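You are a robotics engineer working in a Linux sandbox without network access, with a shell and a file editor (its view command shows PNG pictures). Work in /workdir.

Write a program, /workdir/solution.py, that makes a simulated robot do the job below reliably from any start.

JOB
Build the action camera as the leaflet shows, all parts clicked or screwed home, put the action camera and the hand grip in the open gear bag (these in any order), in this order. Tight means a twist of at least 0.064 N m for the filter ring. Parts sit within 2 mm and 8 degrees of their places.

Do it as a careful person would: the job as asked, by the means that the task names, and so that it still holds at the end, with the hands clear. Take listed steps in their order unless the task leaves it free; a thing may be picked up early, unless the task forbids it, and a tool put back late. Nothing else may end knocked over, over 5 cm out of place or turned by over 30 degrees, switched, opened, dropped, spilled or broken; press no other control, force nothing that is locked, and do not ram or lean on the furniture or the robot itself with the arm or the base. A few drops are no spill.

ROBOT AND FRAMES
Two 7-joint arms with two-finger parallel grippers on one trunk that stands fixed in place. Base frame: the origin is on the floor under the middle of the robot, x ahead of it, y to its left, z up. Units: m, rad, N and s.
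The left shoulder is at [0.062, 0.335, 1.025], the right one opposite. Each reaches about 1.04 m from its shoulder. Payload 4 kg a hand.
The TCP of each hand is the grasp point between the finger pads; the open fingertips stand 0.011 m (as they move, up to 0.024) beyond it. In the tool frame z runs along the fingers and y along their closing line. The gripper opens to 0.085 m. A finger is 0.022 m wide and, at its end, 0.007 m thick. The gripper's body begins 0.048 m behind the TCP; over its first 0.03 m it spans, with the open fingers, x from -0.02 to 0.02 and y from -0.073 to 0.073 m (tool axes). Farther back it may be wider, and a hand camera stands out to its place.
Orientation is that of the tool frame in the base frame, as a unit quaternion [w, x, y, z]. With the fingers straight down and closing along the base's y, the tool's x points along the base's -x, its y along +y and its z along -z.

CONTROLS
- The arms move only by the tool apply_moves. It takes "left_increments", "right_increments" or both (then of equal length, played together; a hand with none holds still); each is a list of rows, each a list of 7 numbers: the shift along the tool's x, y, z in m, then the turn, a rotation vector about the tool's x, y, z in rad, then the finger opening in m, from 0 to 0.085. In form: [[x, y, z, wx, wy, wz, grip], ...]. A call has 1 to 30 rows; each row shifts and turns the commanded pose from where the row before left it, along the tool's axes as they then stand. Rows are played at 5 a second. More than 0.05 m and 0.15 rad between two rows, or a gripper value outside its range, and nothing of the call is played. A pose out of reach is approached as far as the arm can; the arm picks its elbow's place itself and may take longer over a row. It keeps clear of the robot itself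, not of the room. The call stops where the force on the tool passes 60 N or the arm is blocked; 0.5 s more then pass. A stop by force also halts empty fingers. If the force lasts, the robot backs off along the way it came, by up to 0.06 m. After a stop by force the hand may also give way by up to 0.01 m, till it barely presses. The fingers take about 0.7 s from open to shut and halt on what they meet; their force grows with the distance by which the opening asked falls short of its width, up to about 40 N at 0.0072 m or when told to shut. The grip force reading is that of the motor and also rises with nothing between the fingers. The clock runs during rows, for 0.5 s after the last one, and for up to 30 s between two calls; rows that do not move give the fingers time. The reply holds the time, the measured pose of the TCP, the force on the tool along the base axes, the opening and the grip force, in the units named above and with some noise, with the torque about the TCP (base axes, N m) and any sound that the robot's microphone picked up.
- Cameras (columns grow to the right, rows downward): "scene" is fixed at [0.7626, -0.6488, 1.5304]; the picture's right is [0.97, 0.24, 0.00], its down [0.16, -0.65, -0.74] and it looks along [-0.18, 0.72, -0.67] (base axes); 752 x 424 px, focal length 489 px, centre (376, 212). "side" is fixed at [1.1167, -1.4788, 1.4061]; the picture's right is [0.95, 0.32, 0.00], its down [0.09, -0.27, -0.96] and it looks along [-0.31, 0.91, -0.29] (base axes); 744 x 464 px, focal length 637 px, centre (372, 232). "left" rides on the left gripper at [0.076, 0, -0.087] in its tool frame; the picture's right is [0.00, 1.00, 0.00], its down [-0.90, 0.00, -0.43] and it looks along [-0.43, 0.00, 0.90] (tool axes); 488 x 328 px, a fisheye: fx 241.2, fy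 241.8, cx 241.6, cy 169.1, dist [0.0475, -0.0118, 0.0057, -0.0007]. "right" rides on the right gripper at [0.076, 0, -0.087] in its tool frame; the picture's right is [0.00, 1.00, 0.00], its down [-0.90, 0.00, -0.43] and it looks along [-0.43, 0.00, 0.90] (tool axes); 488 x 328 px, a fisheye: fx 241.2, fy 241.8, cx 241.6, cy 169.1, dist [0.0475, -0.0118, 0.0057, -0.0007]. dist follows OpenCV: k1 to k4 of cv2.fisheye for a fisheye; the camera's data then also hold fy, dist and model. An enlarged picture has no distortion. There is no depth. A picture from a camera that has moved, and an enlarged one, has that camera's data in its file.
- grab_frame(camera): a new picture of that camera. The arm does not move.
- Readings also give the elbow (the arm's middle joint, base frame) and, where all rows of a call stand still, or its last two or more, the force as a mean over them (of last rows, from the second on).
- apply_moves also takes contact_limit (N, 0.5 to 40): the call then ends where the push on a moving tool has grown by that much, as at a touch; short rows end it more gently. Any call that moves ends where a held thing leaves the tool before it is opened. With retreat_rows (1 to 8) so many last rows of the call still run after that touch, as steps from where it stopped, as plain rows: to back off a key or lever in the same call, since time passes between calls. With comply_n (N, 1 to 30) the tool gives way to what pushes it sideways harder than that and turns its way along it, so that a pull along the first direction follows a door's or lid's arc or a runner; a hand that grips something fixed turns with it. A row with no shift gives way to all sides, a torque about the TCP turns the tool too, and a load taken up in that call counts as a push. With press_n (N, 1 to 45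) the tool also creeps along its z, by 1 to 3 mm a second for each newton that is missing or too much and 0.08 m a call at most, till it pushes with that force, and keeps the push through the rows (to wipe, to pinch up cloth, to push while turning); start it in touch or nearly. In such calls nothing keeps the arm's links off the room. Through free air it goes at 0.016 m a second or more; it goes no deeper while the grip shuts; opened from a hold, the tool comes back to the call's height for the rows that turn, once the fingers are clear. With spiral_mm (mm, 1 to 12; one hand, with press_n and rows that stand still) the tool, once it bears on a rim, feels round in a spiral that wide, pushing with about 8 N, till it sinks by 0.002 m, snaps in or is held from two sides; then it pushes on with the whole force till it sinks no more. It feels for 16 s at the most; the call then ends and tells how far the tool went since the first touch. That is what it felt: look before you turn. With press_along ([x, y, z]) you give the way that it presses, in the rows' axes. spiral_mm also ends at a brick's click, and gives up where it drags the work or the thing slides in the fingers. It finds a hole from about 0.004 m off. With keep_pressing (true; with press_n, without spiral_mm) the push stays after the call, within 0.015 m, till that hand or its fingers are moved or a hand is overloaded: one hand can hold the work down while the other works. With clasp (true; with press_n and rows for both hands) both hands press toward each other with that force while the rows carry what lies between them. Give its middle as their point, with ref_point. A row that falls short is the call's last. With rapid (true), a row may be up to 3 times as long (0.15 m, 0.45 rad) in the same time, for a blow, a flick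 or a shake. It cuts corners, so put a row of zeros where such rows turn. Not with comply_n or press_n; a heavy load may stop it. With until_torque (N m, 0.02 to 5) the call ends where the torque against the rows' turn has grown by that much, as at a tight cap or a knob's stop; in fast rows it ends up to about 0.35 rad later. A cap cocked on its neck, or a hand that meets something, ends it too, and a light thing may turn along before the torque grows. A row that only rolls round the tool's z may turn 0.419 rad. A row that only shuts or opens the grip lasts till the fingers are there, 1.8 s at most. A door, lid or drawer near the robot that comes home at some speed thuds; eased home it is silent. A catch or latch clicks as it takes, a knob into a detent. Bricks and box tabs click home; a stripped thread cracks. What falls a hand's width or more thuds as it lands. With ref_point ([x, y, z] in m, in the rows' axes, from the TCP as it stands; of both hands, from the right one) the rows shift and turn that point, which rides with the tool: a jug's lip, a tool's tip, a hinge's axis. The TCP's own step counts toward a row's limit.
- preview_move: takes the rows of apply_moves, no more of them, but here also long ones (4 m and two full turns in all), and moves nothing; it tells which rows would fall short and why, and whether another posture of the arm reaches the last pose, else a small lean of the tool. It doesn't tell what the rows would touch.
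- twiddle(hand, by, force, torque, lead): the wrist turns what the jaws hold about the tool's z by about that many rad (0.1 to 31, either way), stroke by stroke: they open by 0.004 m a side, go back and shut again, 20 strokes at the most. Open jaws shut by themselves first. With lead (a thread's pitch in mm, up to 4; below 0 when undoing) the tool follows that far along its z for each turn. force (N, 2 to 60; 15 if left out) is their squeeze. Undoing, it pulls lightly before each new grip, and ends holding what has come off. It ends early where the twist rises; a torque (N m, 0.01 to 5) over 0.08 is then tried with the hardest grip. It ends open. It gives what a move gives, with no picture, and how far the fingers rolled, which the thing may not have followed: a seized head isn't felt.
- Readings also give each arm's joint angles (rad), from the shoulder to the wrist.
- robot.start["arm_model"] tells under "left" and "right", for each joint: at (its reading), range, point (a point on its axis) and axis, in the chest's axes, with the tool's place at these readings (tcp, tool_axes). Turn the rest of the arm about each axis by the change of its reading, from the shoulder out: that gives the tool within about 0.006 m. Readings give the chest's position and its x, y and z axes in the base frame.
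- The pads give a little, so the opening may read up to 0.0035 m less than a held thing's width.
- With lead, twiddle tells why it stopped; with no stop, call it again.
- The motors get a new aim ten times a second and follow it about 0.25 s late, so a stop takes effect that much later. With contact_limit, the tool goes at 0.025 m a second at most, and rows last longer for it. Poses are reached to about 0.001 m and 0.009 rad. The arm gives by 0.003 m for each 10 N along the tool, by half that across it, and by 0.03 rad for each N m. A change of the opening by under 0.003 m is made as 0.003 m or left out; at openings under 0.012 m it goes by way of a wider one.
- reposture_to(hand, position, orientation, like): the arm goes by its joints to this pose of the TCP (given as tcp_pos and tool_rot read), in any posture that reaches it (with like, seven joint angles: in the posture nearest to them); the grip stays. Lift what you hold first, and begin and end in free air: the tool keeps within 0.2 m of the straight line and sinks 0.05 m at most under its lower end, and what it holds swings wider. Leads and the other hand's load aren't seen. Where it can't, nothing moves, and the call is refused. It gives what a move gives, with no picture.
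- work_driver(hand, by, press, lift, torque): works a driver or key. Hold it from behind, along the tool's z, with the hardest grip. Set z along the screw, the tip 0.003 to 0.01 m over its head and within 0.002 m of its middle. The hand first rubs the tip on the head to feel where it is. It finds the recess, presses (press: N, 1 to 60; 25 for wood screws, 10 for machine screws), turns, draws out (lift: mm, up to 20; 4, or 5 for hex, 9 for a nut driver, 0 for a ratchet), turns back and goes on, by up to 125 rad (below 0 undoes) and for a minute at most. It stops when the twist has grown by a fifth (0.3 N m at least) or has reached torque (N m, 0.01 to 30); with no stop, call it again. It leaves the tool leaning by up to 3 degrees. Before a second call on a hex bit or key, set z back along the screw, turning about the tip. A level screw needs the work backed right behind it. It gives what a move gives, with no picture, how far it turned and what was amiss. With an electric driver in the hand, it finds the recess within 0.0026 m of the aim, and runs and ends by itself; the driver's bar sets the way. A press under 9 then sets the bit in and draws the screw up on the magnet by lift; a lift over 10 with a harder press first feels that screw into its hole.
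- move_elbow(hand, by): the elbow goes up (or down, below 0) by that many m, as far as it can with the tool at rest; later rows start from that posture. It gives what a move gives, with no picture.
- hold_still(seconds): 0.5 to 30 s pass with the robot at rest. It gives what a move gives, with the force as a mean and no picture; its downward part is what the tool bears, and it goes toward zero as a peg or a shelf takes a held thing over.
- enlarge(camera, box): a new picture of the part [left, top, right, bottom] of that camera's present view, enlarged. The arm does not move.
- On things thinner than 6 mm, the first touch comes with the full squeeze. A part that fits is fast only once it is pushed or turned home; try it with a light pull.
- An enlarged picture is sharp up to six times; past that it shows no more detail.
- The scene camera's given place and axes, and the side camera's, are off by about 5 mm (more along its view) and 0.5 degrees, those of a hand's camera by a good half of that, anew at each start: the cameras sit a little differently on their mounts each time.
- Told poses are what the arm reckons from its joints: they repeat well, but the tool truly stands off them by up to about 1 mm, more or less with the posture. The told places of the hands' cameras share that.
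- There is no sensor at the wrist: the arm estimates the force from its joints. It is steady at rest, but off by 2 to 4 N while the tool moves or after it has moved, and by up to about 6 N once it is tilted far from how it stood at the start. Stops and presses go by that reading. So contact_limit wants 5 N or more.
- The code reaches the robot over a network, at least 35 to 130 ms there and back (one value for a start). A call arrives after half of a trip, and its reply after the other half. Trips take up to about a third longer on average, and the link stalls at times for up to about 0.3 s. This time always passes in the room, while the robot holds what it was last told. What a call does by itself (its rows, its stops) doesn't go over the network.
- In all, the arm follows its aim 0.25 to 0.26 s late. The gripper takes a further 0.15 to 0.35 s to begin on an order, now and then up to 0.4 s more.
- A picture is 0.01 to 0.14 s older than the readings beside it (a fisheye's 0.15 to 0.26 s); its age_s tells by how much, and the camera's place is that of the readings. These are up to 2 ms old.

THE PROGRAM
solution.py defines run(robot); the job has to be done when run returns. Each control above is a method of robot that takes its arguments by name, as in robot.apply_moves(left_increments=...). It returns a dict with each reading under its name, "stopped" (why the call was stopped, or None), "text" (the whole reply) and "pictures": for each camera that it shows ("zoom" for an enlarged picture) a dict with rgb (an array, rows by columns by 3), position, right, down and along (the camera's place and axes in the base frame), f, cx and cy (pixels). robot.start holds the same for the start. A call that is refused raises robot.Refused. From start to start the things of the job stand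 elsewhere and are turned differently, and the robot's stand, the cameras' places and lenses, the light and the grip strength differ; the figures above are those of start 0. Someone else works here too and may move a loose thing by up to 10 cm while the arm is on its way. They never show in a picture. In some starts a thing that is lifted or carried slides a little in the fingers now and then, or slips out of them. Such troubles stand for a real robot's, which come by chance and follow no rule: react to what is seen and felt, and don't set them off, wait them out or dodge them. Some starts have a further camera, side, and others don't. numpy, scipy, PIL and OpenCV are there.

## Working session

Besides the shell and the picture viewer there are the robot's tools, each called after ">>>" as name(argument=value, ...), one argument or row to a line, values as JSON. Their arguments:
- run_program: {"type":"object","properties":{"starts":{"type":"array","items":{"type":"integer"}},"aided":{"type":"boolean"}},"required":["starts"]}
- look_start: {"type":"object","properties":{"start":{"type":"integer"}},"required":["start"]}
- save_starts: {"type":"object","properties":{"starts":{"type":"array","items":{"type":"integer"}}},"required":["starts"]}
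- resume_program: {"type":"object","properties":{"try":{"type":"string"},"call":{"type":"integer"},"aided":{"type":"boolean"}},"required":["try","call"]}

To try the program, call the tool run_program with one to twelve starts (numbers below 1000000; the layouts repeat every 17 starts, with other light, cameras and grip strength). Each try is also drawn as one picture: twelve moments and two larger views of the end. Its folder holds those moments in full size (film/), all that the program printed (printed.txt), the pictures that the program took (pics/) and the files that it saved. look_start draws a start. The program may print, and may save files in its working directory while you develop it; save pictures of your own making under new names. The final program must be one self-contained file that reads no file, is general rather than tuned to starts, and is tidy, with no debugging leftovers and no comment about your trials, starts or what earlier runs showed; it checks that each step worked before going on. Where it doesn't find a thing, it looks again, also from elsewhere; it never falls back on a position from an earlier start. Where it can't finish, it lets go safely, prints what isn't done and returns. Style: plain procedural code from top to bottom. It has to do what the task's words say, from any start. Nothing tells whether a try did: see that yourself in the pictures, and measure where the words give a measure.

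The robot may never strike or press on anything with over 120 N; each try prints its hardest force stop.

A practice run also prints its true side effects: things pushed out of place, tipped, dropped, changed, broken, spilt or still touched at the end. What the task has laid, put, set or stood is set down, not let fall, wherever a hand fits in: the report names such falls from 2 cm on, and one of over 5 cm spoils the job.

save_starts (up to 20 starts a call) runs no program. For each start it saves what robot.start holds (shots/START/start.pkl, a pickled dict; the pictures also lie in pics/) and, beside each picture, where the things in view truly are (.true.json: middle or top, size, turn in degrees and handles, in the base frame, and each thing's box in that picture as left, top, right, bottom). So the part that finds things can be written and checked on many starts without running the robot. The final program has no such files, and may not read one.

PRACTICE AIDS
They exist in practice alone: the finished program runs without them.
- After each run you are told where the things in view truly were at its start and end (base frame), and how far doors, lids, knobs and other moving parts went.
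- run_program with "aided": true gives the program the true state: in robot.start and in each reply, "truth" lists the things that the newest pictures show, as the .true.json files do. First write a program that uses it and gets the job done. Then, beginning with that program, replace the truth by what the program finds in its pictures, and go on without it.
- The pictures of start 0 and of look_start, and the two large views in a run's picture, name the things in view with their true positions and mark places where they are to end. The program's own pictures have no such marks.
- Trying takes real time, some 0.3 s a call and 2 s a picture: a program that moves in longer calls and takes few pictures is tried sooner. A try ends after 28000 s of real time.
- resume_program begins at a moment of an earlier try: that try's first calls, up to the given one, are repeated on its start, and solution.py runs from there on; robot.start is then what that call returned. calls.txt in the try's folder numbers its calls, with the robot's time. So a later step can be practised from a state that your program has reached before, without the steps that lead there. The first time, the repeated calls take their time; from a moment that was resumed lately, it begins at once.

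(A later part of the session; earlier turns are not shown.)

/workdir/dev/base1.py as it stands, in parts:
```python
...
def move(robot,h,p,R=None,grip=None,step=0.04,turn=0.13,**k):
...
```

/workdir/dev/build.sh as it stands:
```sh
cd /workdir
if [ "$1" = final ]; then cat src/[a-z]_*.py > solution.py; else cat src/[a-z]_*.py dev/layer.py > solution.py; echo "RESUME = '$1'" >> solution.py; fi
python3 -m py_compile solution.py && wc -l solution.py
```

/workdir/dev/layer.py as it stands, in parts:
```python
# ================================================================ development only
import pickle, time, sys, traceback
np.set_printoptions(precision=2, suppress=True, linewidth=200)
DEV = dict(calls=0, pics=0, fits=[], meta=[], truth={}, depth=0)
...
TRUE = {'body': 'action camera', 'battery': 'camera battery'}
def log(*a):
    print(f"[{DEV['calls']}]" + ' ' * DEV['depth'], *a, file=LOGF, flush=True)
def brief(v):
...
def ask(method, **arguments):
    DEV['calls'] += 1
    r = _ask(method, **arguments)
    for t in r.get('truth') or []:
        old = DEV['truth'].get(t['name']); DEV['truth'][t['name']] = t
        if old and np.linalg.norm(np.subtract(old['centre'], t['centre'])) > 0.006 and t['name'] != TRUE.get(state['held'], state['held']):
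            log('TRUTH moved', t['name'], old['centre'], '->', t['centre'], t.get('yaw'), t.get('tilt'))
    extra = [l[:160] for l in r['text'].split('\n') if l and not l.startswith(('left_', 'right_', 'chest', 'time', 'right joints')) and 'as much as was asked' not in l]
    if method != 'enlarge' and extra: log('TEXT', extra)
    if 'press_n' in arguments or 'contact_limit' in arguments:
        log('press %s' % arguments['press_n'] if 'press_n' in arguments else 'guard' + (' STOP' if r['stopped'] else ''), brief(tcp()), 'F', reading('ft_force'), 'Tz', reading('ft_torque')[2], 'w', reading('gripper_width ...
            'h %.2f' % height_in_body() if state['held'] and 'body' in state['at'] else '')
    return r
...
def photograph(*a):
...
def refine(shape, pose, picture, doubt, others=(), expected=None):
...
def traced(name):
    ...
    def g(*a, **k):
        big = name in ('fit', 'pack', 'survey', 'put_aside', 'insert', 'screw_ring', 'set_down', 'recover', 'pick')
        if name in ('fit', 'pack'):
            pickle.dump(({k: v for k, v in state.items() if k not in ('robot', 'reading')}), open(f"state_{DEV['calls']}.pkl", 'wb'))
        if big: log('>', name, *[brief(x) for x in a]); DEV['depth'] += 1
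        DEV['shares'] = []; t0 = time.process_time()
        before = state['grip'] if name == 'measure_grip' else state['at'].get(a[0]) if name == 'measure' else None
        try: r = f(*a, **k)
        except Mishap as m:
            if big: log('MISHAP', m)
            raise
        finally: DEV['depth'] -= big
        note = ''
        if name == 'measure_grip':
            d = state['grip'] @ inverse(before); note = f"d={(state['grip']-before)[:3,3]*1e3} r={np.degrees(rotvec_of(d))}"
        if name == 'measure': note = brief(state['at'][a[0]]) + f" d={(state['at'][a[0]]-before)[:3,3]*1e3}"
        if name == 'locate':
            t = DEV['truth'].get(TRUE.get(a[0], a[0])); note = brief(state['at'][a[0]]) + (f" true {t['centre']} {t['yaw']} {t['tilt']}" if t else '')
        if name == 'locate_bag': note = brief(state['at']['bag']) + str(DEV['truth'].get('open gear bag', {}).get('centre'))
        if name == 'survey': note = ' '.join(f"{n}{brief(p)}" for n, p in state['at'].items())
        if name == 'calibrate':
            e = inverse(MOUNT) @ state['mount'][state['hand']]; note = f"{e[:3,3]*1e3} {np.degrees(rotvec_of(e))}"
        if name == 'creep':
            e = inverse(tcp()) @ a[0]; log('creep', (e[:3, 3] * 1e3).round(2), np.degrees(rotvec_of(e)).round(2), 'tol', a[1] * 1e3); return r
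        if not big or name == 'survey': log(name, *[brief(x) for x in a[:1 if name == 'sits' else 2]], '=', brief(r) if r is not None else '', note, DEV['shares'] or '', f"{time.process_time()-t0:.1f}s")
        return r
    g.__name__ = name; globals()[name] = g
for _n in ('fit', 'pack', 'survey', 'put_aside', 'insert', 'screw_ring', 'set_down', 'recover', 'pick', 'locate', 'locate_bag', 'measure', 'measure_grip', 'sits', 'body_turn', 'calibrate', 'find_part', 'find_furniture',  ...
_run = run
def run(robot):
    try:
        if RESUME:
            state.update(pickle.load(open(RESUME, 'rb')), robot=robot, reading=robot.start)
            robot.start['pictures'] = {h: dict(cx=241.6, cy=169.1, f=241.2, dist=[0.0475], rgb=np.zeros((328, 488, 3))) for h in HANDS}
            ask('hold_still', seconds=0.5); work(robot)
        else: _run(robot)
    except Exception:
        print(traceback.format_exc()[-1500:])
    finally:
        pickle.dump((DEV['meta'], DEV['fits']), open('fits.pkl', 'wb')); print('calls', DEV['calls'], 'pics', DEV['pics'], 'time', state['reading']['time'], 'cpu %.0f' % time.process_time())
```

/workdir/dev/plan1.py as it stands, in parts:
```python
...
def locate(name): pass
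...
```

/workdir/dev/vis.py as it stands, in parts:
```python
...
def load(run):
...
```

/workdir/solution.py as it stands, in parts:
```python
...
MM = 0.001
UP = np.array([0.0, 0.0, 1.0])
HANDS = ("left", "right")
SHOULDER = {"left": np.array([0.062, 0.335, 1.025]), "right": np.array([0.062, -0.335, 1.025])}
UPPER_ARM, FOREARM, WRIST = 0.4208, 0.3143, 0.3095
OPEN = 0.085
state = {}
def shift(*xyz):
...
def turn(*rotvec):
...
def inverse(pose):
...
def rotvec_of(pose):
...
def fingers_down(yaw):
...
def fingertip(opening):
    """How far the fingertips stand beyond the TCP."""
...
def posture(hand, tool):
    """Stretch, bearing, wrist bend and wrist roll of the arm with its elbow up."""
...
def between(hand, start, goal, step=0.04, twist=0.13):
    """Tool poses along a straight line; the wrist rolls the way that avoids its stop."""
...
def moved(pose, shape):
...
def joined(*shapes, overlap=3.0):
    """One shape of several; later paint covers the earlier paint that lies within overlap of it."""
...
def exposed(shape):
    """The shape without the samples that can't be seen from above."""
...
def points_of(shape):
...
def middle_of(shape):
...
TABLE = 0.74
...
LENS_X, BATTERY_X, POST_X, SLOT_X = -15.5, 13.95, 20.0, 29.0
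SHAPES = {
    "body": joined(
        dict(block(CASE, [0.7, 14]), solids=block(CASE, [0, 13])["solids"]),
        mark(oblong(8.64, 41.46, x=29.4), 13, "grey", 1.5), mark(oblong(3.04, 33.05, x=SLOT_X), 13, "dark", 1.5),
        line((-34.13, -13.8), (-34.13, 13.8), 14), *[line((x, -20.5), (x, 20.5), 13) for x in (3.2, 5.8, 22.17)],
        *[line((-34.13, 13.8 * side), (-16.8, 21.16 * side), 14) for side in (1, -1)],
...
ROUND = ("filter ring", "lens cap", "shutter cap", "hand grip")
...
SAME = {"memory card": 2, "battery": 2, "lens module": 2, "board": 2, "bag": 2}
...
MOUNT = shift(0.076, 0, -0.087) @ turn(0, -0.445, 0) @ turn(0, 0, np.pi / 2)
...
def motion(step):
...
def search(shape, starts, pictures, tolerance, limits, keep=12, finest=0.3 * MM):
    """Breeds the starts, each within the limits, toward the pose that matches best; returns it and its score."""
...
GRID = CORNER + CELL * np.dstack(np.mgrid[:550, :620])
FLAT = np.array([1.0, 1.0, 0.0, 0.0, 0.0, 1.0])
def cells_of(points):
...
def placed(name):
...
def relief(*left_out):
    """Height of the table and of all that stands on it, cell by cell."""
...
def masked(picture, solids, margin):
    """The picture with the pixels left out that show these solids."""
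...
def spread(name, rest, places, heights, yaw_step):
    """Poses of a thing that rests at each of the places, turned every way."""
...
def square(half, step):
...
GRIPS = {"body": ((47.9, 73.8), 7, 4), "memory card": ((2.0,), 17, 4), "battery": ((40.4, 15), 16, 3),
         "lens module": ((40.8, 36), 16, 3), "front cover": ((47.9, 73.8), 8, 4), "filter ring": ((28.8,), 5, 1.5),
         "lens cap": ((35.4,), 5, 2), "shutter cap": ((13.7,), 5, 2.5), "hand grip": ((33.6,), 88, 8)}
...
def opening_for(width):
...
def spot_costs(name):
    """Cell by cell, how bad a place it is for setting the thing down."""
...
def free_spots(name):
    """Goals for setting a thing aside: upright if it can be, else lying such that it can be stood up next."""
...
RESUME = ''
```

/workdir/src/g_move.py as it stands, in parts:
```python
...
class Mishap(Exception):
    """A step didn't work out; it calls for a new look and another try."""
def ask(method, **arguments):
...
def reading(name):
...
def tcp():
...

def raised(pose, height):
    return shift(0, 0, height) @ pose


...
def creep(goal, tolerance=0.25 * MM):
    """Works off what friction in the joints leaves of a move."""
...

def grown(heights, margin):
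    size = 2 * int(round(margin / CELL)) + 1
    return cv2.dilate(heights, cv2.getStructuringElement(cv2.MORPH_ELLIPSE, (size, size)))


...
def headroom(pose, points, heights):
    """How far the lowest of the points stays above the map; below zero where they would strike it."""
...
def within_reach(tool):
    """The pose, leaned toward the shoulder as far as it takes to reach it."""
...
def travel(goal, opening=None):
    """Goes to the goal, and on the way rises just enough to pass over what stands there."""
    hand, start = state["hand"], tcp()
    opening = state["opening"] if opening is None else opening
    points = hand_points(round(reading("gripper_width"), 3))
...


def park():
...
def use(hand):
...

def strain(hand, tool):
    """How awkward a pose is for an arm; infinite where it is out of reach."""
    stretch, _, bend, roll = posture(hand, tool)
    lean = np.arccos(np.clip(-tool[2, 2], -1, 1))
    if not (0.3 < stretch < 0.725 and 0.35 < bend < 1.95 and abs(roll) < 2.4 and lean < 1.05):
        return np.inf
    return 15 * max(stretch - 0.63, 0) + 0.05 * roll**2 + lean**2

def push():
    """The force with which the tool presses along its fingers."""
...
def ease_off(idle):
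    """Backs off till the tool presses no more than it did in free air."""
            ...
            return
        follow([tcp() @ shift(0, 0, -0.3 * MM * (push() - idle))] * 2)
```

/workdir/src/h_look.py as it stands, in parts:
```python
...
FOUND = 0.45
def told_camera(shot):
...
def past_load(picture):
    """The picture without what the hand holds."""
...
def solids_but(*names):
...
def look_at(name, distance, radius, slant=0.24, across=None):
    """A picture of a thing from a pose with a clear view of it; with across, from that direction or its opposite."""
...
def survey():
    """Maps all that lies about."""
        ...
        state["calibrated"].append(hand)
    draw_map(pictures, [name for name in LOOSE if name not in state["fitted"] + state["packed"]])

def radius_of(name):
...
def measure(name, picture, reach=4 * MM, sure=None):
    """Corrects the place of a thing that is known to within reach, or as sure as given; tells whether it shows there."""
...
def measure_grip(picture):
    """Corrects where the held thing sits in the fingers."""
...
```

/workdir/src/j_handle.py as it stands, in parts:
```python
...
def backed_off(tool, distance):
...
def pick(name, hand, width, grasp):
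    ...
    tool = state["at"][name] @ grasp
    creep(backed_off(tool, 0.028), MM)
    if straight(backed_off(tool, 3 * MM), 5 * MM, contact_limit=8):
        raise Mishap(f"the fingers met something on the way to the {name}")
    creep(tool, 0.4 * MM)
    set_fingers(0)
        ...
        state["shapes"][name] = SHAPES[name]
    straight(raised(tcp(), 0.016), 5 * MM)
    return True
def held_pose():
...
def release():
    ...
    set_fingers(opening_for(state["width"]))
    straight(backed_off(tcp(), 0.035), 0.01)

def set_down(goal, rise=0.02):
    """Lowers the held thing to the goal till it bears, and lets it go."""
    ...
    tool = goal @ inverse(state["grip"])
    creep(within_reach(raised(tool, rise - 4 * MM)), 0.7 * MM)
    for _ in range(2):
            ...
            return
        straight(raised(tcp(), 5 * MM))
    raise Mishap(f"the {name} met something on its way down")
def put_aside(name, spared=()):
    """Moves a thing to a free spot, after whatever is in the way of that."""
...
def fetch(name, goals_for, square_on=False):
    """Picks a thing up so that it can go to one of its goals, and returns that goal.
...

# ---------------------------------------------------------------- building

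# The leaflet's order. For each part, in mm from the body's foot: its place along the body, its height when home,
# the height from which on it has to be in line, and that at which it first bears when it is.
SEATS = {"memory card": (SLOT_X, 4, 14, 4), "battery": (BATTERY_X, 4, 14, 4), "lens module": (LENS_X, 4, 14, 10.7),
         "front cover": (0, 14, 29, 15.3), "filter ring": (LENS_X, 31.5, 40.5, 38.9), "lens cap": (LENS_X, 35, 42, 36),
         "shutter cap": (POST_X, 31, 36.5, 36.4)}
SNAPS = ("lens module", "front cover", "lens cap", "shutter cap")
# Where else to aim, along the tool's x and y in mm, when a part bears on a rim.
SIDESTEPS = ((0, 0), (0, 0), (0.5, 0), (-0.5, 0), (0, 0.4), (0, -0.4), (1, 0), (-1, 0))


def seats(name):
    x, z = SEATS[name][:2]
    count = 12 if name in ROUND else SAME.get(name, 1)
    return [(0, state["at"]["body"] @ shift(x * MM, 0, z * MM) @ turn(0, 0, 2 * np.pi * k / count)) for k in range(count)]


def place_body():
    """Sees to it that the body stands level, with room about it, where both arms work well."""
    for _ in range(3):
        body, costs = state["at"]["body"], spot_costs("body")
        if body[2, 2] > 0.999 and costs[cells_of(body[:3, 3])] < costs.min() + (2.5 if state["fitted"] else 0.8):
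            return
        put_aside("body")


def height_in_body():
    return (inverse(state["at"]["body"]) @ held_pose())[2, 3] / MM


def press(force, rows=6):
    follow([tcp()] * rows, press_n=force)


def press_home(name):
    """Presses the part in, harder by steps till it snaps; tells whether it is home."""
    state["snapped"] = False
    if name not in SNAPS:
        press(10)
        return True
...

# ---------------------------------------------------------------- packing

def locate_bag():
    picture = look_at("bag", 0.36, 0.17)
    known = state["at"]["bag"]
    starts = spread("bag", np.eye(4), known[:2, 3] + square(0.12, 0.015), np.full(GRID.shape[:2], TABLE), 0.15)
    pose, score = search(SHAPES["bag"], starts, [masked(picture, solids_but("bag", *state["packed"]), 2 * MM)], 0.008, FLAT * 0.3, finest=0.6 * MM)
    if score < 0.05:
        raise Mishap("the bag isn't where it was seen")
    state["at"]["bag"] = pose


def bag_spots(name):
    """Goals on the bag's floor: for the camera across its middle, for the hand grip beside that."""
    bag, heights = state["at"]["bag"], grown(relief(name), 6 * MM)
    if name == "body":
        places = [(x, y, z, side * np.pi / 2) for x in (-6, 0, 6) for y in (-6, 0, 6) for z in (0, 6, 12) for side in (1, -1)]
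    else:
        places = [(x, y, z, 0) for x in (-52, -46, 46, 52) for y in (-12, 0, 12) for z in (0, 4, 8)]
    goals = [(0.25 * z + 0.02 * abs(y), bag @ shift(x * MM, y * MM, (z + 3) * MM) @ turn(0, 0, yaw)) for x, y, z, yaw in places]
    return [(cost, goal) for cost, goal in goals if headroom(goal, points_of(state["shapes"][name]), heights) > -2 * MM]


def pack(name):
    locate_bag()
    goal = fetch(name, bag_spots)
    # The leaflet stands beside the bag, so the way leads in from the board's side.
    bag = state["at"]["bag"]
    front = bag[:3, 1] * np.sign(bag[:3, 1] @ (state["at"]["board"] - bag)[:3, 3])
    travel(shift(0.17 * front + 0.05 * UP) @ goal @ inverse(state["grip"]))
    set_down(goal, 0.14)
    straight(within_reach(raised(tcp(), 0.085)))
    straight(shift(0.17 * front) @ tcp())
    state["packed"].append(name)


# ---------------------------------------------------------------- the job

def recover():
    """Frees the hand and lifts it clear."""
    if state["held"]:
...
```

```bash
cd /workdir; python3 - <<'EOF'
import re
p='src/g_move.py'; s=open(p).read()
old=s[s.index('def raised('):s.index('def grown(')]
new='''def aim():
    """Where the tool is told to be; it stands off that by a little, as the joints stick and slip."""
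    return state["aim"][state["hand"]]


def raised(pose, height):
    return shift(0, 0, height) @ pose


def play(poses, **options):
    """One call that leads the tool through the poses; returns why it was stopped, or None."""
    steps = [inverse(a) @ b for a, b in zip([aim(), *poses], poses)]
    rows = [[*step[:3, 3].tolist(), *rotvec_of(step).tolist(), float(state["opening"])] for step in steps]
    stopped = ask("apply_moves", **{state["hand"] + "_increments": rows}, **options)["stopped"]
    # The reading is trusted where it is far from the reckoning, and the more the longer the move was.
    error = inverse(poses[-1]) @ tcp()
    error = np.r_[error[:3, 3], rotvec_of(error)]
    trust = np.repeat([min(0.2 + 2.5 * sum(np.linalg.norm(step[:3, 3]) for step in steps), 1), 0.2], 3)
    state["aim"][state["hand"]] = poses[-1] @ motion(np.where(abs(error) > np.repeat([1.5 * MM, 0.015], 3), 1, trust) * error)
    return stopped


def follow(poses, **options):
    """Leads the tool through the poses; tells whether a touch ended the move. Where it is blocked, it backs off."""
    path = [aim(), *poses]
    for first in range(0, len(poses), 30):
        stopped = play(poses[first:first + 30], **options)
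        check_hold()
        if stopped and "as much as was asked" in stopped:
            return True
        if stopped:
            reached = np.argmin([np.linalg.norm(pose[:3] - tcp()[:3]) for pose in path])
            play(between(state["hand"], aim(), path[max(reached - 2, 0)], 0.02))
            raise Mishap(stopped)
    return False


def check_hold():
    name = state["held"]
    if name and reading("gripper_width") < max(state["width"] - 5 * MM, state["width"] / 2):
        state["held"] = None
        raise Mishap(f"the {name} slipped out of the fingers")


def straight(goal, step=0.03, **options):
    return follow(between(state["hand"], aim(), goal, step), **options)


def set_fingers(opening):
    state["opening"] = opening
    follow([aim()])


def settle(goal, tolerance=0.8 * MM):
    """Goes to the goal, and to it again from close by till the joints don't stick beside it."""
    straight(goal)
    for _ in range(5):
        error = (inverse(goal) @ tcp())[:3, 3]
        if np.linalg.norm(error[:2]) < tolerance and abs(error[2]) < MM:
            return
        follow([raised(goal, 1.5 * MM) @ shift(MM, MM, 0), goal])


'''
s=s.replace(old,new)
s=s.replace('''    hand, start = state["hand"], tcp()
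    opening =''','''    hand, start = state["hand"], aim()
    opening =''')
s=s.replace('''    """How awkward a pose is for an arm; infinite where it is out of reach."""
    stretch, _, bend, roll = posture(hand, tool)
    lean = np.arccos(np.clip(-tool[2, 2], -1, 1))
    if not (0.3 < stretch < 0.725 and 0.35 < bend < 1.95 and abs(roll) < 2.4 and lean < 1.05):
        return np.inf
''','''    """How awkward a pose is for an arm; infinite where it is out of reach or near the shelf behind the board."""
    stretch, _, bend, roll = posture(hand, tool)
    lean = np.arccos(np.clip(-tool[2, 2], -1, 1))
    if not (0.3 < stretch < 0.725 and 0.35 < bend < 1.95 and abs(roll) < 2.4 and lean < 1.05):
        return np.inf
    wrist = tool[:3, 3] - WRIST * tool[:3, 2] - state["at"]["board"][:3, 3]
    if wrist[2] > 0.56 and wrist @ backward() > 0.1:
        return np.inf
''')
s=s.replace('''def strain(hand''','''def backward():
    """The level direction from the board toward the wall."""
    board = state["at"]["board"]
    return board[:3, 1] * np.sign(board[:3, 1] @ board[:3, 3])


def strain(hand''')
s=s.replace("follow([tcp() @ shift(0, 0, -0.3 * MM * (push() - idle))] * 2)","follow([aim() @ shift(0, 0, -0.3 * MM * (push() - idle))] * 2)")
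open(p,'w').write(s)

p='src/h_look.py'; s=open(p).read()
s=s.replace('if name not in state["fitted"] + state["packed"]])','if name not in (*state["fitted"], *state["packed"])])')
open(p,'w').write(s)

p='src/j_handle.py'; s=open(p).read()
s=s.replace("creep(backed_off(tool, 0.028), MM)","straight(backed_off(tool, 0.028))").replace("creep(tool, 0.4 * MM)","settle(tool)")
s=s.replace("straight(raised(tcp(), 0.016), 5 * MM)","straight(raised(aim(), 0.016), 5 * MM)").replace("straight(backed_off(tcp(), 0.035), 0.01)","straight(backed_off(aim(), 0.035), 0.01)")
s=s.replace("creep(within_reach(raised(tool, rise - 4 * MM)), 0.7 * MM)","settle(within_reach(raised(tool, rise - 4 * MM)))").replace("straight(raised(tcp(), 5 * MM))","straight(raised(aim(), 5 * MM))")
s=s[:s.index('# ---------------------------------------------------------------- building')].rstrip()+'\n'
open(p,'w').write(s)
open('src/k_build.py','w').write('''

# ---------------------------------------------------------------- building

# The leaflet's order. For each part, in mm from the body's foot: its place along the body, its height when home,
# the height from which on it has to be in line, and that below which it has found its way in.
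SEATS = {"memory card": (SLOT_X, 4, 13.5, 8), "battery": (BATTERY_X, 4, 14, 8), "lens module": (LENS_X, 4, 14, 12.5),
         "front cover": (0, 14, 28.5, 20), "filter ring": (LENS_X, 31.2, 40.5, 37), "lens cap": (LENS_X, 35, 41.5, 39),
         "shutter cap": (POST_X, 32, 36.5, 35.5)}
# For the parts that snap in, in mm: the height of the face that is pressed, and the opening of the fingers on it.
SNAPS = {"lens module": (24, 24), "front cover": (17, 24), "lens cap": (10, 0), "shutter cap": (9, 0)}
# Where to aim, along the tool's x and y in mm, as long as a part bears on a rim.
SIDESTEPS = ((0, 0), (0, 0), (0, 0.4), (0, -0.4), (0.5, 0), (-0.5, 0), (0, 0), (0.4, 0.6), (-0.4, -0.6), (-0.4, 0.6), (0.4, -0.6))


def seats(name):
    x, z = SEATS[name][:2]
    count = 12 if name in ROUND else SAME.get(name, 1)
    return [(0, state["at"]["body"] @ shift(x * MM, 0, z * MM) @ turn(0, 0, 2 * np.pi * k / count)) for k in range(count)]


def place_body():
    """Sees to it that the body stands level, with room about it, where both arms work well."""
    for _ in range(3):
        body, costs = state["at"]["body"], spot_costs("body")
        if body[2, 2] > 0.999 and costs[cells_of(body[:3, 3])] < costs.min() + (2.5 if state["fitted"] else 0.8):
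            return
        put_aside("body")


def height_in_body():
    return (inverse(state["at"]["body"]) @ held_pose())[2, 3] / MM


def tool_for(seat, height, x=0, y=0):
    """The tool pose that holds the part over its seat at this height, and aside along the tool's x and y, all in mm."""
    return state["at"]["body"] @ raised(seat, height * MM - seat[2, 3]) @ inverse(state["grip"]) @ shift(x * MM, y * MM, 0)


def press(*forces):
    """Presses along the fingers with one force after the other, till something snaps."""
    for force in forces:
        if not state["snapped"]:
            follow([aim()] * 6, press_n=force)


def hover(name, seat):
    """Brings the held part near its seat, with the body in view, and measures both."""
    for _ in range(3):
        if strain(state["hand"], tool_for(seat, 56)) == np.inf:
            break
        travel(tool_for(seat, 56, -radius_of(name) / MM - 15))
        picture = photograph((held_pose()[:3, 3] + middle_of(placed("body"))) / 2, radius_of(name) / 2 + 0.05)
        measure_grip(picture)
        if measure("body", past_load(picture), 8 * MM):
            return
        locate("body")
    raise Mishap("the body isn't where it was seen")


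def hook_cover(side):
    """Lowers one long wall of the cover beside the parts, draws the body along by it, and so levels the cover over them."""
    wall = shift(0, side * 21.1 * MM, 0)
    tools = [tool_for(shift(-0.8 * MM, side * y * MM, 0) @ wall @ turn(-side * tilt, 0, 0) @ inverse(wall) @ shift(0, 0, z * MM), z)
             for y, z, tilt in ((1.6, 31, 0.12), (1.6, 25.5, 0.12), (-1, 25.5, 0.12), (-2, 25.5, 0))]
    settle(tools[0])
    if follow([pose for a, b in zip(tools, tools[1:]) for pose in between(state["hand"], a, b, 2 * MM, 0.025)], contact_limit=8):
        return False
    state["at"]["body"] = state["at"]["body"] @ shift(0, -side * 1.5 * MM, 0)
    return True


def insert(name, seat):
    """Lines the held part up with its seat, given in the body's frame, pushes it in and lets it go."""
    _, home, entry, inside_at = SEATS[name]
    hover(name, seat)
    straight(tool_for(seat, 56))
    if straight(tool_for(seat, entry + 4), 5 * MM, contact_limit=8):
        raise Mishap(f"the {name} met something on its way down")
    state["snapped"] = False
    for attempt, sidestep in enumerate(SIDESTEPS):
        picture = photograph((held_pose()[:3, 3] + middle_of(placed("body"))) / 2, 0.046)
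        measure_grip(picture)
        if not measure("body", past_load(picture), sure=0.5 * MM) and not measure("body", past_load(picture)):
            raise Mishap("the body isn't where it was seen")
        idle = push()
        if name != "front cover":
            settle(tool_for(seat, entry + 2, *sidestep), (0.35 if name == "memory card" else 0.6) * MM)
        if name != "front cover" or hook_cover((-1) ** attempt):
            straight(tool_for(seat, home - 3, *sidestep), 2 * MM, contact_limit=6)
            press(10)
        if height_in_body() < inside_at:
            if name in SNAPS:
                press(18)
            ease_off(idle)
            return release()
        ease_off(idle)
        straight(raised(aim(), (entry + 4 - height_in_body()) * MM), 5 * MM)
        settle(tool_for(seat, entry + 4))
    raise Mishap(f"the {name} doesn't go in")


def over_seat(name, opening, tips, roll=None):
    """The tool pose with its fingertips so many mm above the fitted part's foot, at the least strain or at this roll."""
    seat = state["at"]["body"] @ state["fitted"][name]
    place = shift(*seat[:2, 3], seat[2, 3] + tips * MM + fingertip(opening))
    if roll is not None:
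        x, y, _ = place[:3, 3] - SHOULDER[state["hand"]]
        return place @ fingers_down(np.arctan2(y, x) + np.pi + roll)
    yaws = np.arctan2(seat[1, 0], seat[0, 0]) + np.arange(0, 2 * np.pi, np.pi / 6 if name in ROUND else np.pi)
    return min((place @ fingers_down(yaw) for yaw in yaws), key=lambda tool: strain(state["hand"], tool))


def gap_of(name):
    """How many mm the part last put in stands above its home; where it isn't there, it counts as loose again."""
    picture = photograph(middle_of(placed("body")), 0.052)
    if not measure("body", picture, 8 * MM):
        raise Mishap("the body isn't where it was seen")
    seat, others = state["at"]["body"] @ state["fitted"][name], moved(state["at"]["body"], state["bare"])["solids"]
    doubt = np.array([0.4 * MM, 0.4 * MM, 2 * MM, 0.01, 0.01, 0.01])
    fits = [refine(SHAPES[name], raised(seat, height * MM), picture, doubt, others) for height in np.arange(0, 9, 1.5)]
    pose, share = max(fits, key=lambda fit: fit[1])
    if share < FOUND:
        del state["fitted"][name]
        state["shapes"]["body"] = state["bare"]
        raise Mishap(f"the {name} isn't in its place")
    return (pose - seat)[2, 3] / MM


def snap_home(name):
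    """Presses the part down with the fingertips till it has snapped in."""
    face, opening = SNAPS[name][0], SNAPS[name][1] * MM
    for attempt in range(4):
        gap = gap_of(name)
        if gap < (1.2 if state["snapped"] else 0.6 if attempt else -np.inf):
            return
        state["snapped"] = False
        travel(over_seat(name, opening, face + gap + 16), opening)
        straight(over_seat(name, opening, face - 4), 3 * MM, contact_limit=6)
        press(18, 26, 33, 39, 45)
        straight(raised(aim(), 0.04), 0.01)
        set_fingers(opening_for(GRIPS[name][0][0] * MM))
    raise Mishap(f"the {name} doesn't snap in")


def body_turn(picture, most):
    """How far the body has turned clockwise about the lens, up to most; its place is corrected."""
    before, shape = state["at"]["body"], state["shapes"]["body"]
    lens = shift(LENS_X * MM, 0, 0)
    starts = np.array([shift(x, y, 0) @ before @ lens @ turn(0, 0, -angle) @ inverse(lens)
                       for angle in np.arange(-0.1, most + 0.1, 0.05) for x, y in square(4 * MM, 2 * MM)])
    state["at"]["body"] = search(shape, starts, [picture], 2 * MM, FLAT * 0.1, 6)[0]
    if not measure("body", picture, sure=MM):
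        raise Mishap("the body isn't where it was seen")
    return -rotvec_of(inverse(before) @ state["at"]["body"])[2]


def screw_home(name):
    """Screws the ring on, stroke by stroke, till it is down and takes the body round with it.
    The hand presses meanwhile, so that the body holds still up to well over the twist that is asked for."""
    (width,), height, depth = GRIPS[name]
    width, turned = width * MM, 0
    for _ in range(9):
        travel(over_seat(name, width, 35, 2.55), opening_for(width))
        gap = gap_of(name)
        if turned > 0.15 and gap < 1:
            return
        tool = over_seat(name, width, gap + height - depth, 2.55)
        straight(raised(tool, 0.02))
        if straight(raised(tool, 3 * MM), 5 * MM, contact_limit=8):
            raise Mishap(f"the fingers met something on the way to the {name}")
        settle(tool)
        idle, state["snapped"] = push(), False
        set_fingers(0)
        if abs(reading("gripper_width") - width) > 3.5 * MM:
            raise Mishap(f"the fingers missed the {name}")
        press(15)
        for _ in range(3):
            start = aim()
            follow([start @ turn(0, 0, angle) for angle in np.linspace(0, 1.7, 13)[1:]], press_n=15)
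            turned = body_turn(photograph(middle_of(placed("body")), 0.055), 1.7)
            if turned > 0.15:
                break
        ease_off(idle)
        set_fingers(opening_for(width))
        straight(raised(aim(), 0.03), 0.01)
    raise Mishap(f"the {name} doesn't screw down")


def fit(name):
    """Puts a part in its place, unless it is there already, and makes it fast."""
    if name in state["fitted"]:
        travel(over_seat(name, OPEN, 50), OPEN)
    else:
        place_body()
        goal = fetch(name, seats, square_on=True)
        seat = inverse(state["at"]["body"]) @ goal
        insert(name, seat)
        del state["at"][name]
        state["fitted"][name], state["bare"] = seat, state["shapes"]["body"]
        state["shapes"]["body"] = exposed(joined(state["bare"], moved(seat, SHAPES[name]), overlap=0))
    if name in SNAPS:
        snap_home(name)
    elif name == "filter ring":
        screw_home(name)
    elif gap_of(name) > 1.8:
        raise Mishap(f"the {name} doesn't sit in its place")
''')
open('src/l_job.py','w').write('''

# ---------------------------------------------------------------- packing

def locate_bag():
    picture = look_at("bag", 0.36, 0.17)
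    known = state["at"]["bag"]
    starts = spread("bag", np.eye(4), known[:2, 3] + square(0.12, 0.015), np.full(GRID.shape[:2], TABLE), 0.15)
    pose, score = search(SHAPES["bag"], starts, [masked(picture, solids_but("bag", *state["packed"]), 2 * MM)], 0.008, FLAT * 0.3, finest=0.6 * MM)
    if score < 0.05:
        raise Mishap("the bag isn't where it was seen")
    state["at"]["bag"] = pose


def bag_spots(name):
    """Goals on the bag's floor: for the camera across its middle, for the hand grip beside that."""
    bag, heights = state["at"]["bag"], grown(relief(name), 6 * MM)
    if name == "body":
        places = [(x, y, z, side * np.pi / 2) for x in (-6, 0, 6) for y in (-6, 0, 6) for z in (0, 6, 12) for side in (1, -1)]
    else:
        places = [(x, y, z, 0) for x in (-52, -46, 46, 52) for y in (-12, 0, 12) for z in (0, 4, 8)]
    goals = [(0.25 * z + 0.02 * abs(y), bag @ shift(x * MM, y * MM, (z + 3) * MM) @ turn(0, 0, yaw)) for x, y, z, yaw in places]
    return [(cost, goal) for cost, goal in goals if headroom(goal, points_of(state["shapes"][name]), heights) > -2 * MM]


def pack(name):
    locate_bag()
    goal = fetch(name, bag_spots)
    # The leaflet stands beside the bag, so the way leads in from the board's side.
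    travel(shift(0.05 * UP - 0.17 * backward()) @ goal @ inverse(state["grip"]))
    set_down(goal, 0.14)
    state["packed"].append(name)
    straight(within_reach(raised(aim(), 0.085)))
    straight(shift(-0.17 * backward()) @ aim())


# ---------------------------------------------------------------- the job

def recover():
    """Frees the hand and lifts it clear."""
    if state["held"]:
        straight(raised(aim(), 0.02))
        goal = min(free_spots(state["held"]), key=lambda goal: goal[0] + strain(state["hand"], goal[1] @ inverse(state["grip"])))[1]
        set_down(state["at"]["holder"] if state["held"] == "memory card" else goal)
    elif tcp()[2, 3] < TABLE + 0.2:
        set_fingers(min(reading("gripper_width") + 0.01, OPEN))
        straight(raised(aim(), 0.04))


def run(robot):
    state.update(robot=robot, reading=robot.start, opening=OPEN, held=None, holder=None, snapped=False, at={}, tint={},
                 aim={}, offset={}, calibrated=[], fitted={}, packed=[], mount={hand: MOUNT for hand in HANDS},
                 shapes=dict(SHAPES, **{"memory card": joined(SHAPES["holder"], SHAPES["memory card"])}))
    for hand in reversed(HANDS):
        state["hand"] = hand
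        state["aim"][hand] = tcp()
        state["offset"][hand] = (told_camera(robot.start["pictures"][hand]) @ inverse(MOUNT) - tcp())[:3, 3]
    use("right")
    work(robot, [(fit, name) for name in SEATS] + [(pack, "body"), (pack, "hand grip")])


def work(robot, steps):
    for attempt in range(8):
        try:
            if attempt:
                recover()
            survey()
            if "body" not in state["packed"]:
                locate("body")
            while steps:
                step, name = steps[0]
                step(name)
                steps.pop(0)
            break
        except (Mishap, robot.Refused) as mishap:
            print(f"{steps[0][1]}: {mishap}")
    try:
        if steps:
            recover()
        park()
    except (Mishap, robot.Refused) as mishap:
        print(mishap)
    print("not done: " + ", ".join(f"{step.__name__} the {name}" for step, name in steps) if steps else "done")
''')

p='dev/layer.py'; s=open(p).read()
s=s.replace("and 'as much as was asked' not in l]","and 'as much as was asked' not in l and 'joints allow' not in l]")
s=s.replace("'insert', 'screw_ring', 'set_down', 'recover', 'pick')","'insert', 'screw_home', 'set_down', 'recover', 'pick')")
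s=s.replace("'insert', 'screw_ring', 'set_down', 'recover', 'pick', 'locate', 'locate_bag', 'measure', 'measure_grip', 'sits',","'insert', 'screw_home', 'set_down', 'recover', 'pick', 'locate', 'locate_bag', 'measure', 'measure_grip', 'gap_of', 'hook_cover',").replace("'creep')","'settle')")
old=s[s.index("        if name == 'creep':"):s.index("        if not big or")]
s=s.replace(old,"""        if name == 'settle':
            e = inverse(a[0]) @ tcp(); log('settle', (e[:3, 3] * 1e3).round(2), np.degrees(rotvec_of(e)).round(2), 'calls', DEV['calls'] - c0); return r
""").replace("DEV['shares'] = []; t0","c0 = DEV['calls']; DEV['shares'] = []; t0")
s=s.replace("""'h %.2f' % height_in_body() if state['held'] and 'body' in state['at'] else '')""","""'in body %s' % ((inverse(state['at']['body']) @ held_pose())[:3, 3] * 1e3) if state['held'] and 'body' in state['at'] else '')""")
s=s.replace("""        if old and np.linalg.norm(np.subtract(old['centre'], t['centre'])) > 0.006 and t['name'] != TRUE.get(state['held'], state['held']):""",
"""        if old and np.linalg.norm(np.subtract(old['centre'], t['centre'])) > 0.006 and t['name'] not in [TRUE.get(n, n) for n in (state['held'], *state['fitted'])]:""")
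s=s.replace("""    print(f"[{DEV['calls']}]" +""","""    print(f"[{DEV['calls']}] {state['reading']['time']:.0f}s" +""")
old=s[s.index("        if RESUME:"):s.index("        else: _run")]
s=s.replace(old,"""        if RESUME:
            state.update(pickle.load(open(RESUME, 'rb')), robot=robot, reading=robot.start)
            robot.start['pictures'] = {h: dict(cx=241.6, cy=169.1, f=241.2, dist=[0.0475], rgb=np.zeros((328, 488, 3))) for h in HANDS}
            ask('hold_still', seconds=0.5)
            steps = [(fit, n) for n in SEATS if n not in state['fitted']] + [(pack, n) for n in ('body', 'hand grip') if n not in state['packed']]
            real = survey, locate
            def restore(*a): globals().update(survey=real[0], locate=real[1])
            globals().update(survey=restore if 'body' in state['packed'] else lambda: None, locate=restore)
            work(robot, steps)
""")
s=s.replace("'cpu %.0f' % time.process_time())","'cpu %.0f' % time.process_time(), 'rss', resource.getrusage(resource.RUSAGE_SELF).ru_maxrss // 1024)").replace("import pickle, time,","import resource, pickle, time,")
open(p,'w').write(s)
EOF
sh dev/build.sh; python3 -m pyflakes solution.py 2>/dev/null | head; cat dev/plan1.py | head -60
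```

```text
1609 solution.py
import sys,glob,json,time
for _f in sorted(glob.glob('/workdir/src/[a-j]_*.py')): exec(compile(open(_f).read(),_f,'exec'))
import pickle
np.set_printoptions(precision=3,suppress=True,linewidth=200)
exec(open('/workdir/dev/vis.py').read().split('def cpose')[0].split('for _f')[0])
src=open('/workdir/dev/vis.py').read(); exec(src[src.index('def true_pose'):src.index('def overlay')]); exec(src[src.index('TRUE='):src.index('def tint_of')])
CL=pickle.load(open('/workdir/dev/closeups.pkl','rb'))
def locate(name): pass
def locate_bag(): pass
def pick(name,hand,width,grasp):
    state['hand']=hand; t=state['at'][name]@grasp; state.update(held=name,width=width,grip=inverse(grasp)); pose=state['at'].pop(name)
    if name=='memory card': state['at']['holder']=pose; state['shapes'][name]=SHAPES[name]
    maps=[grown(relief(),m*MM) for m in(10,6,2)]
    LOG.append(f"{name.split()[-1][:4]}:{hand[0]} b{np.arccos(-grasp[2,2]):.1f} e{effort(hand,t,width,maps):.1f}"); return True
def tcp(): return np.eye(4)
def set_down(goal,rise=0.05):
    maps=[grown(relief(),m*MM) for m in(10,6,2)]
    LOG[-1]+=f">({goal[0,3]:.2f},{goal[1,3]:.2f},{goal[2,3]:.3f}{'L' if goal[2,2]<.7 else ''}) e{effort(state['hand'],goal@inverse(state['grip']),state['width'],maps):.1f}"
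    state['at'][state['held']]=goal; state['held']=None
for run in RUNS[int(sys.argv[1]):int(sys.argv[2])]:
    REC,T=pickle.load(open(run+'/rec.pkl','rb')); LOG=[]; t0=time.time()
    state.update(hand='right',held=None,holder=None,fitted=[],packed=[],shapes=dict(SHAPES, **{"memory card": joined(SHAPES["holder"], SHAPES["memory card"])}))
    state['at']={'board':board_pose(T),'leaflet':leaf_pose(T)@shift(0,-0.096,0),'bag':bag_pose(T),**CL[run[-2:]]}
    try:
        for name in SEATS:
            place_body(); goal=fetch(name,seats,square_on=True); set_down(goal); LOG[-1]=LOG[-1].split('>')[0]+'>'+LOG[-1].split()[-1]
            del state['at'][name]; state['fitted'].append(name)
            state['shapes']['body']=exposed(joined(state['shapes']['body'],moved(inverse(state['at']['body'])@goal,SHAPES[name]),overlap=0))
        for name in('body','hand grip'):
            set_down(fetch(name,bag_spots)); state['packed'].append(name)
    except Mishap as m: LOG.append('FAIL '+str(m))
    print(int(run[-2:])%17,' | '.join(LOG),f'{time.time()-t0:.0f}s',flush=True)
```

```bash
cd /workdir; python3 - <<'EOF'
p='src/k_build.py'; s=open(p).read()
old=s[s.index('    tools = [tool_for(shift(-0.8'):s.index('    settle(tools[0])')]
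new='''    steps = ((-0.8, 1.6, 31, 0.12), (-0.8, 1.6, 25.5, 0.12), (-0.8, -1, 25.5, 0.12), (-0.8, -2, 25.5, 0), (0, -1.5, 25.5, 0))
    tools = [state["at"]["body"] @ shift(x * MM, side * y * MM, z * MM) @ wall @ turn(-side * tilt, 0, 0) @ inverse(state["grip"] @ wall)
             for x, y, z, tilt in steps]
'''
s=s.replace(old,new); open(p,'w').write(s)
p='dev/plan1.py'; s=open(p).read()
s=s.replace('[a-j]_','[a-l]_').replace("fitted=[]","fitted={}").replace("state['fitted'].append(name)","state['fitted'][name]=None"); open(p,'w').write(s)
EOF
sh dev/build.sh; cat dev/par.sh; cd dev; time sh par.sh plan1.py | cut -c1-420 | sed 's/.*| \(body:[^|]*| grip:[^|]*\)$/\1/'
```

```text
1610 solution.py
(python3 $1 0 9 $2 $3 > /tmp/a.txt 2>&1 &  python3 $1 9 17 $2 $3 > /tmp/b.txt 2>&1; wait); cat /tmp/a.txt /tmp/b.txt
body:l b0.0 e0.1>(0.65,0.35,0.743) e0.0 | grip:l b0.0 e0.0>(0.62,0.39,0.743) e0.4 15s
body:l b0.0 e0.1>(0.62,0.31,0.743) e0.0 | grip:l b0.0 e0.0>(0.58,0.35,0.743) e0.4 11s
body:l b0.0 e0.0>(0.71,0.18,0.743) e0.7 | grip:l b0.0 e0.0>(0.71,0.24,0.743) e1.2 4s
body:l b0.0 e0.0>(0.69,0.31,0.743) e0.1 | grip:l b0.0 e0.0>(0.65,0.35,0.743) e0.4 14s
body:l b0.0 e0.5>(0.65,0.28,0.743) e0.0 | grip:l b0.0 e0.1>(0.62,0.32,0.743) e0.4 9s
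body:l b0.0 e0.1>(0.71,0.18,0.743) e0.7 | grip:l b0.0 e0.0>(0.71,0.24,0.743) e1.2 7s
body:l b0.2 e0.8>(0.72,0.28,0.743) e0.5 | grip:l b0.0 e0.0>(0.69,0.32,0.743) e0.7 12s
7 card:r b0.0 e0.0>e0.0 | batt:l b0.0 e0.4>e1.2 | modu:r b0.0 e0.0>e0.1 | cove:r b0.0 e0.1>e1.3 | ring:r b0.0 e0.0>e1.2 | cap:l b0.0 e0.2>e1.2 | cap:l b0.0 e0.0>e1.2 | body:l b0.0 e0.0>(0.71,0.18,0.743) e0.7 | grip:l b0.6 e0.9>(0.43,-0.03,0.749) e0.6 | grip:l b0.0 e0.0>(0.71,0.24,0.743) e1.2 5s
body:l b0.0 e1.0>(0.72,0.28,0.743) e0.7 | grip:l b0.0 e0.0>(0.69,0.32,0.743) e0.7 11s
body:l b0.0 e0.5>(0.65,0.28,0.743) e0.0 | grip:l b0.0 e0.0>(0.62,0.32,0.743) e0.4 14s
body:l b0.2 e0.1>(0.81,0.18,0.749) e1.4 | grip:l b0.5 e0.4>(0.82,0.13,0.747) e2.6 5s
11 body:r b0.2 e0.4>(0.58,0.00,0.749) e0.0 | grip:l b0.0 e0.0>(0.49,0.08,0.749) e0.0 | card:l b0.0 e0.1>e0.4 | batt:l b1.6 e0.6>(0.63,0.04,0.757L) e0.8 | batt:l b1.0 e0.9>(0.63,0.05,0.749) e1.0 | batt:l b0.0 e0.7>e1.4 | modu:l b0.0 e1.2>e0.4 | cove:r b0.5 e0.3>(0.69,-0.02,0.749) e0.3 | cove:r b0.0 e1.2>e1.3 | ring:r b0.0 e0.8>e1.3 | cap:r b0.0 e1.3>e1.3 | cap:r b0.0 e1.3>e1.3 | body:l b0.0 e0.0>(0.72,0.35,0.743) e0.7
body:l b0.0 e1.3>(0.65,0.28,0.743) e0.0 | grip:l b0.0 e0.0>(0.62,0.32,0.743) e0.4 12s
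body:l b0.0 e1.4>(0.69,0.31,0.743) e0.1 | grip:l b0.0 e0.0>(0.65,0.35,0.743) e0.4 9s
body:l b0.0 e1.1>(0.69,0.31,0.743) e0.1 | grip:l b0.0 e0.0>(0.65,0.35,0.743) e0.4 12s
body:l b0.0 e0.1>(0.69,0.24,0.743) e0.2 | grip:l b0.0 e0.0>(0.65,0.28,0.743) e0.4 8s
body:l b0.0 e0.3>(0.69,0.31,0.743) e0.1 | grip:l b0.0 e0.0>(0.65,0.35,0.743) e0.4 10s
real	1m29.278s
user	2m53.673s
sys	0m3.162s
```

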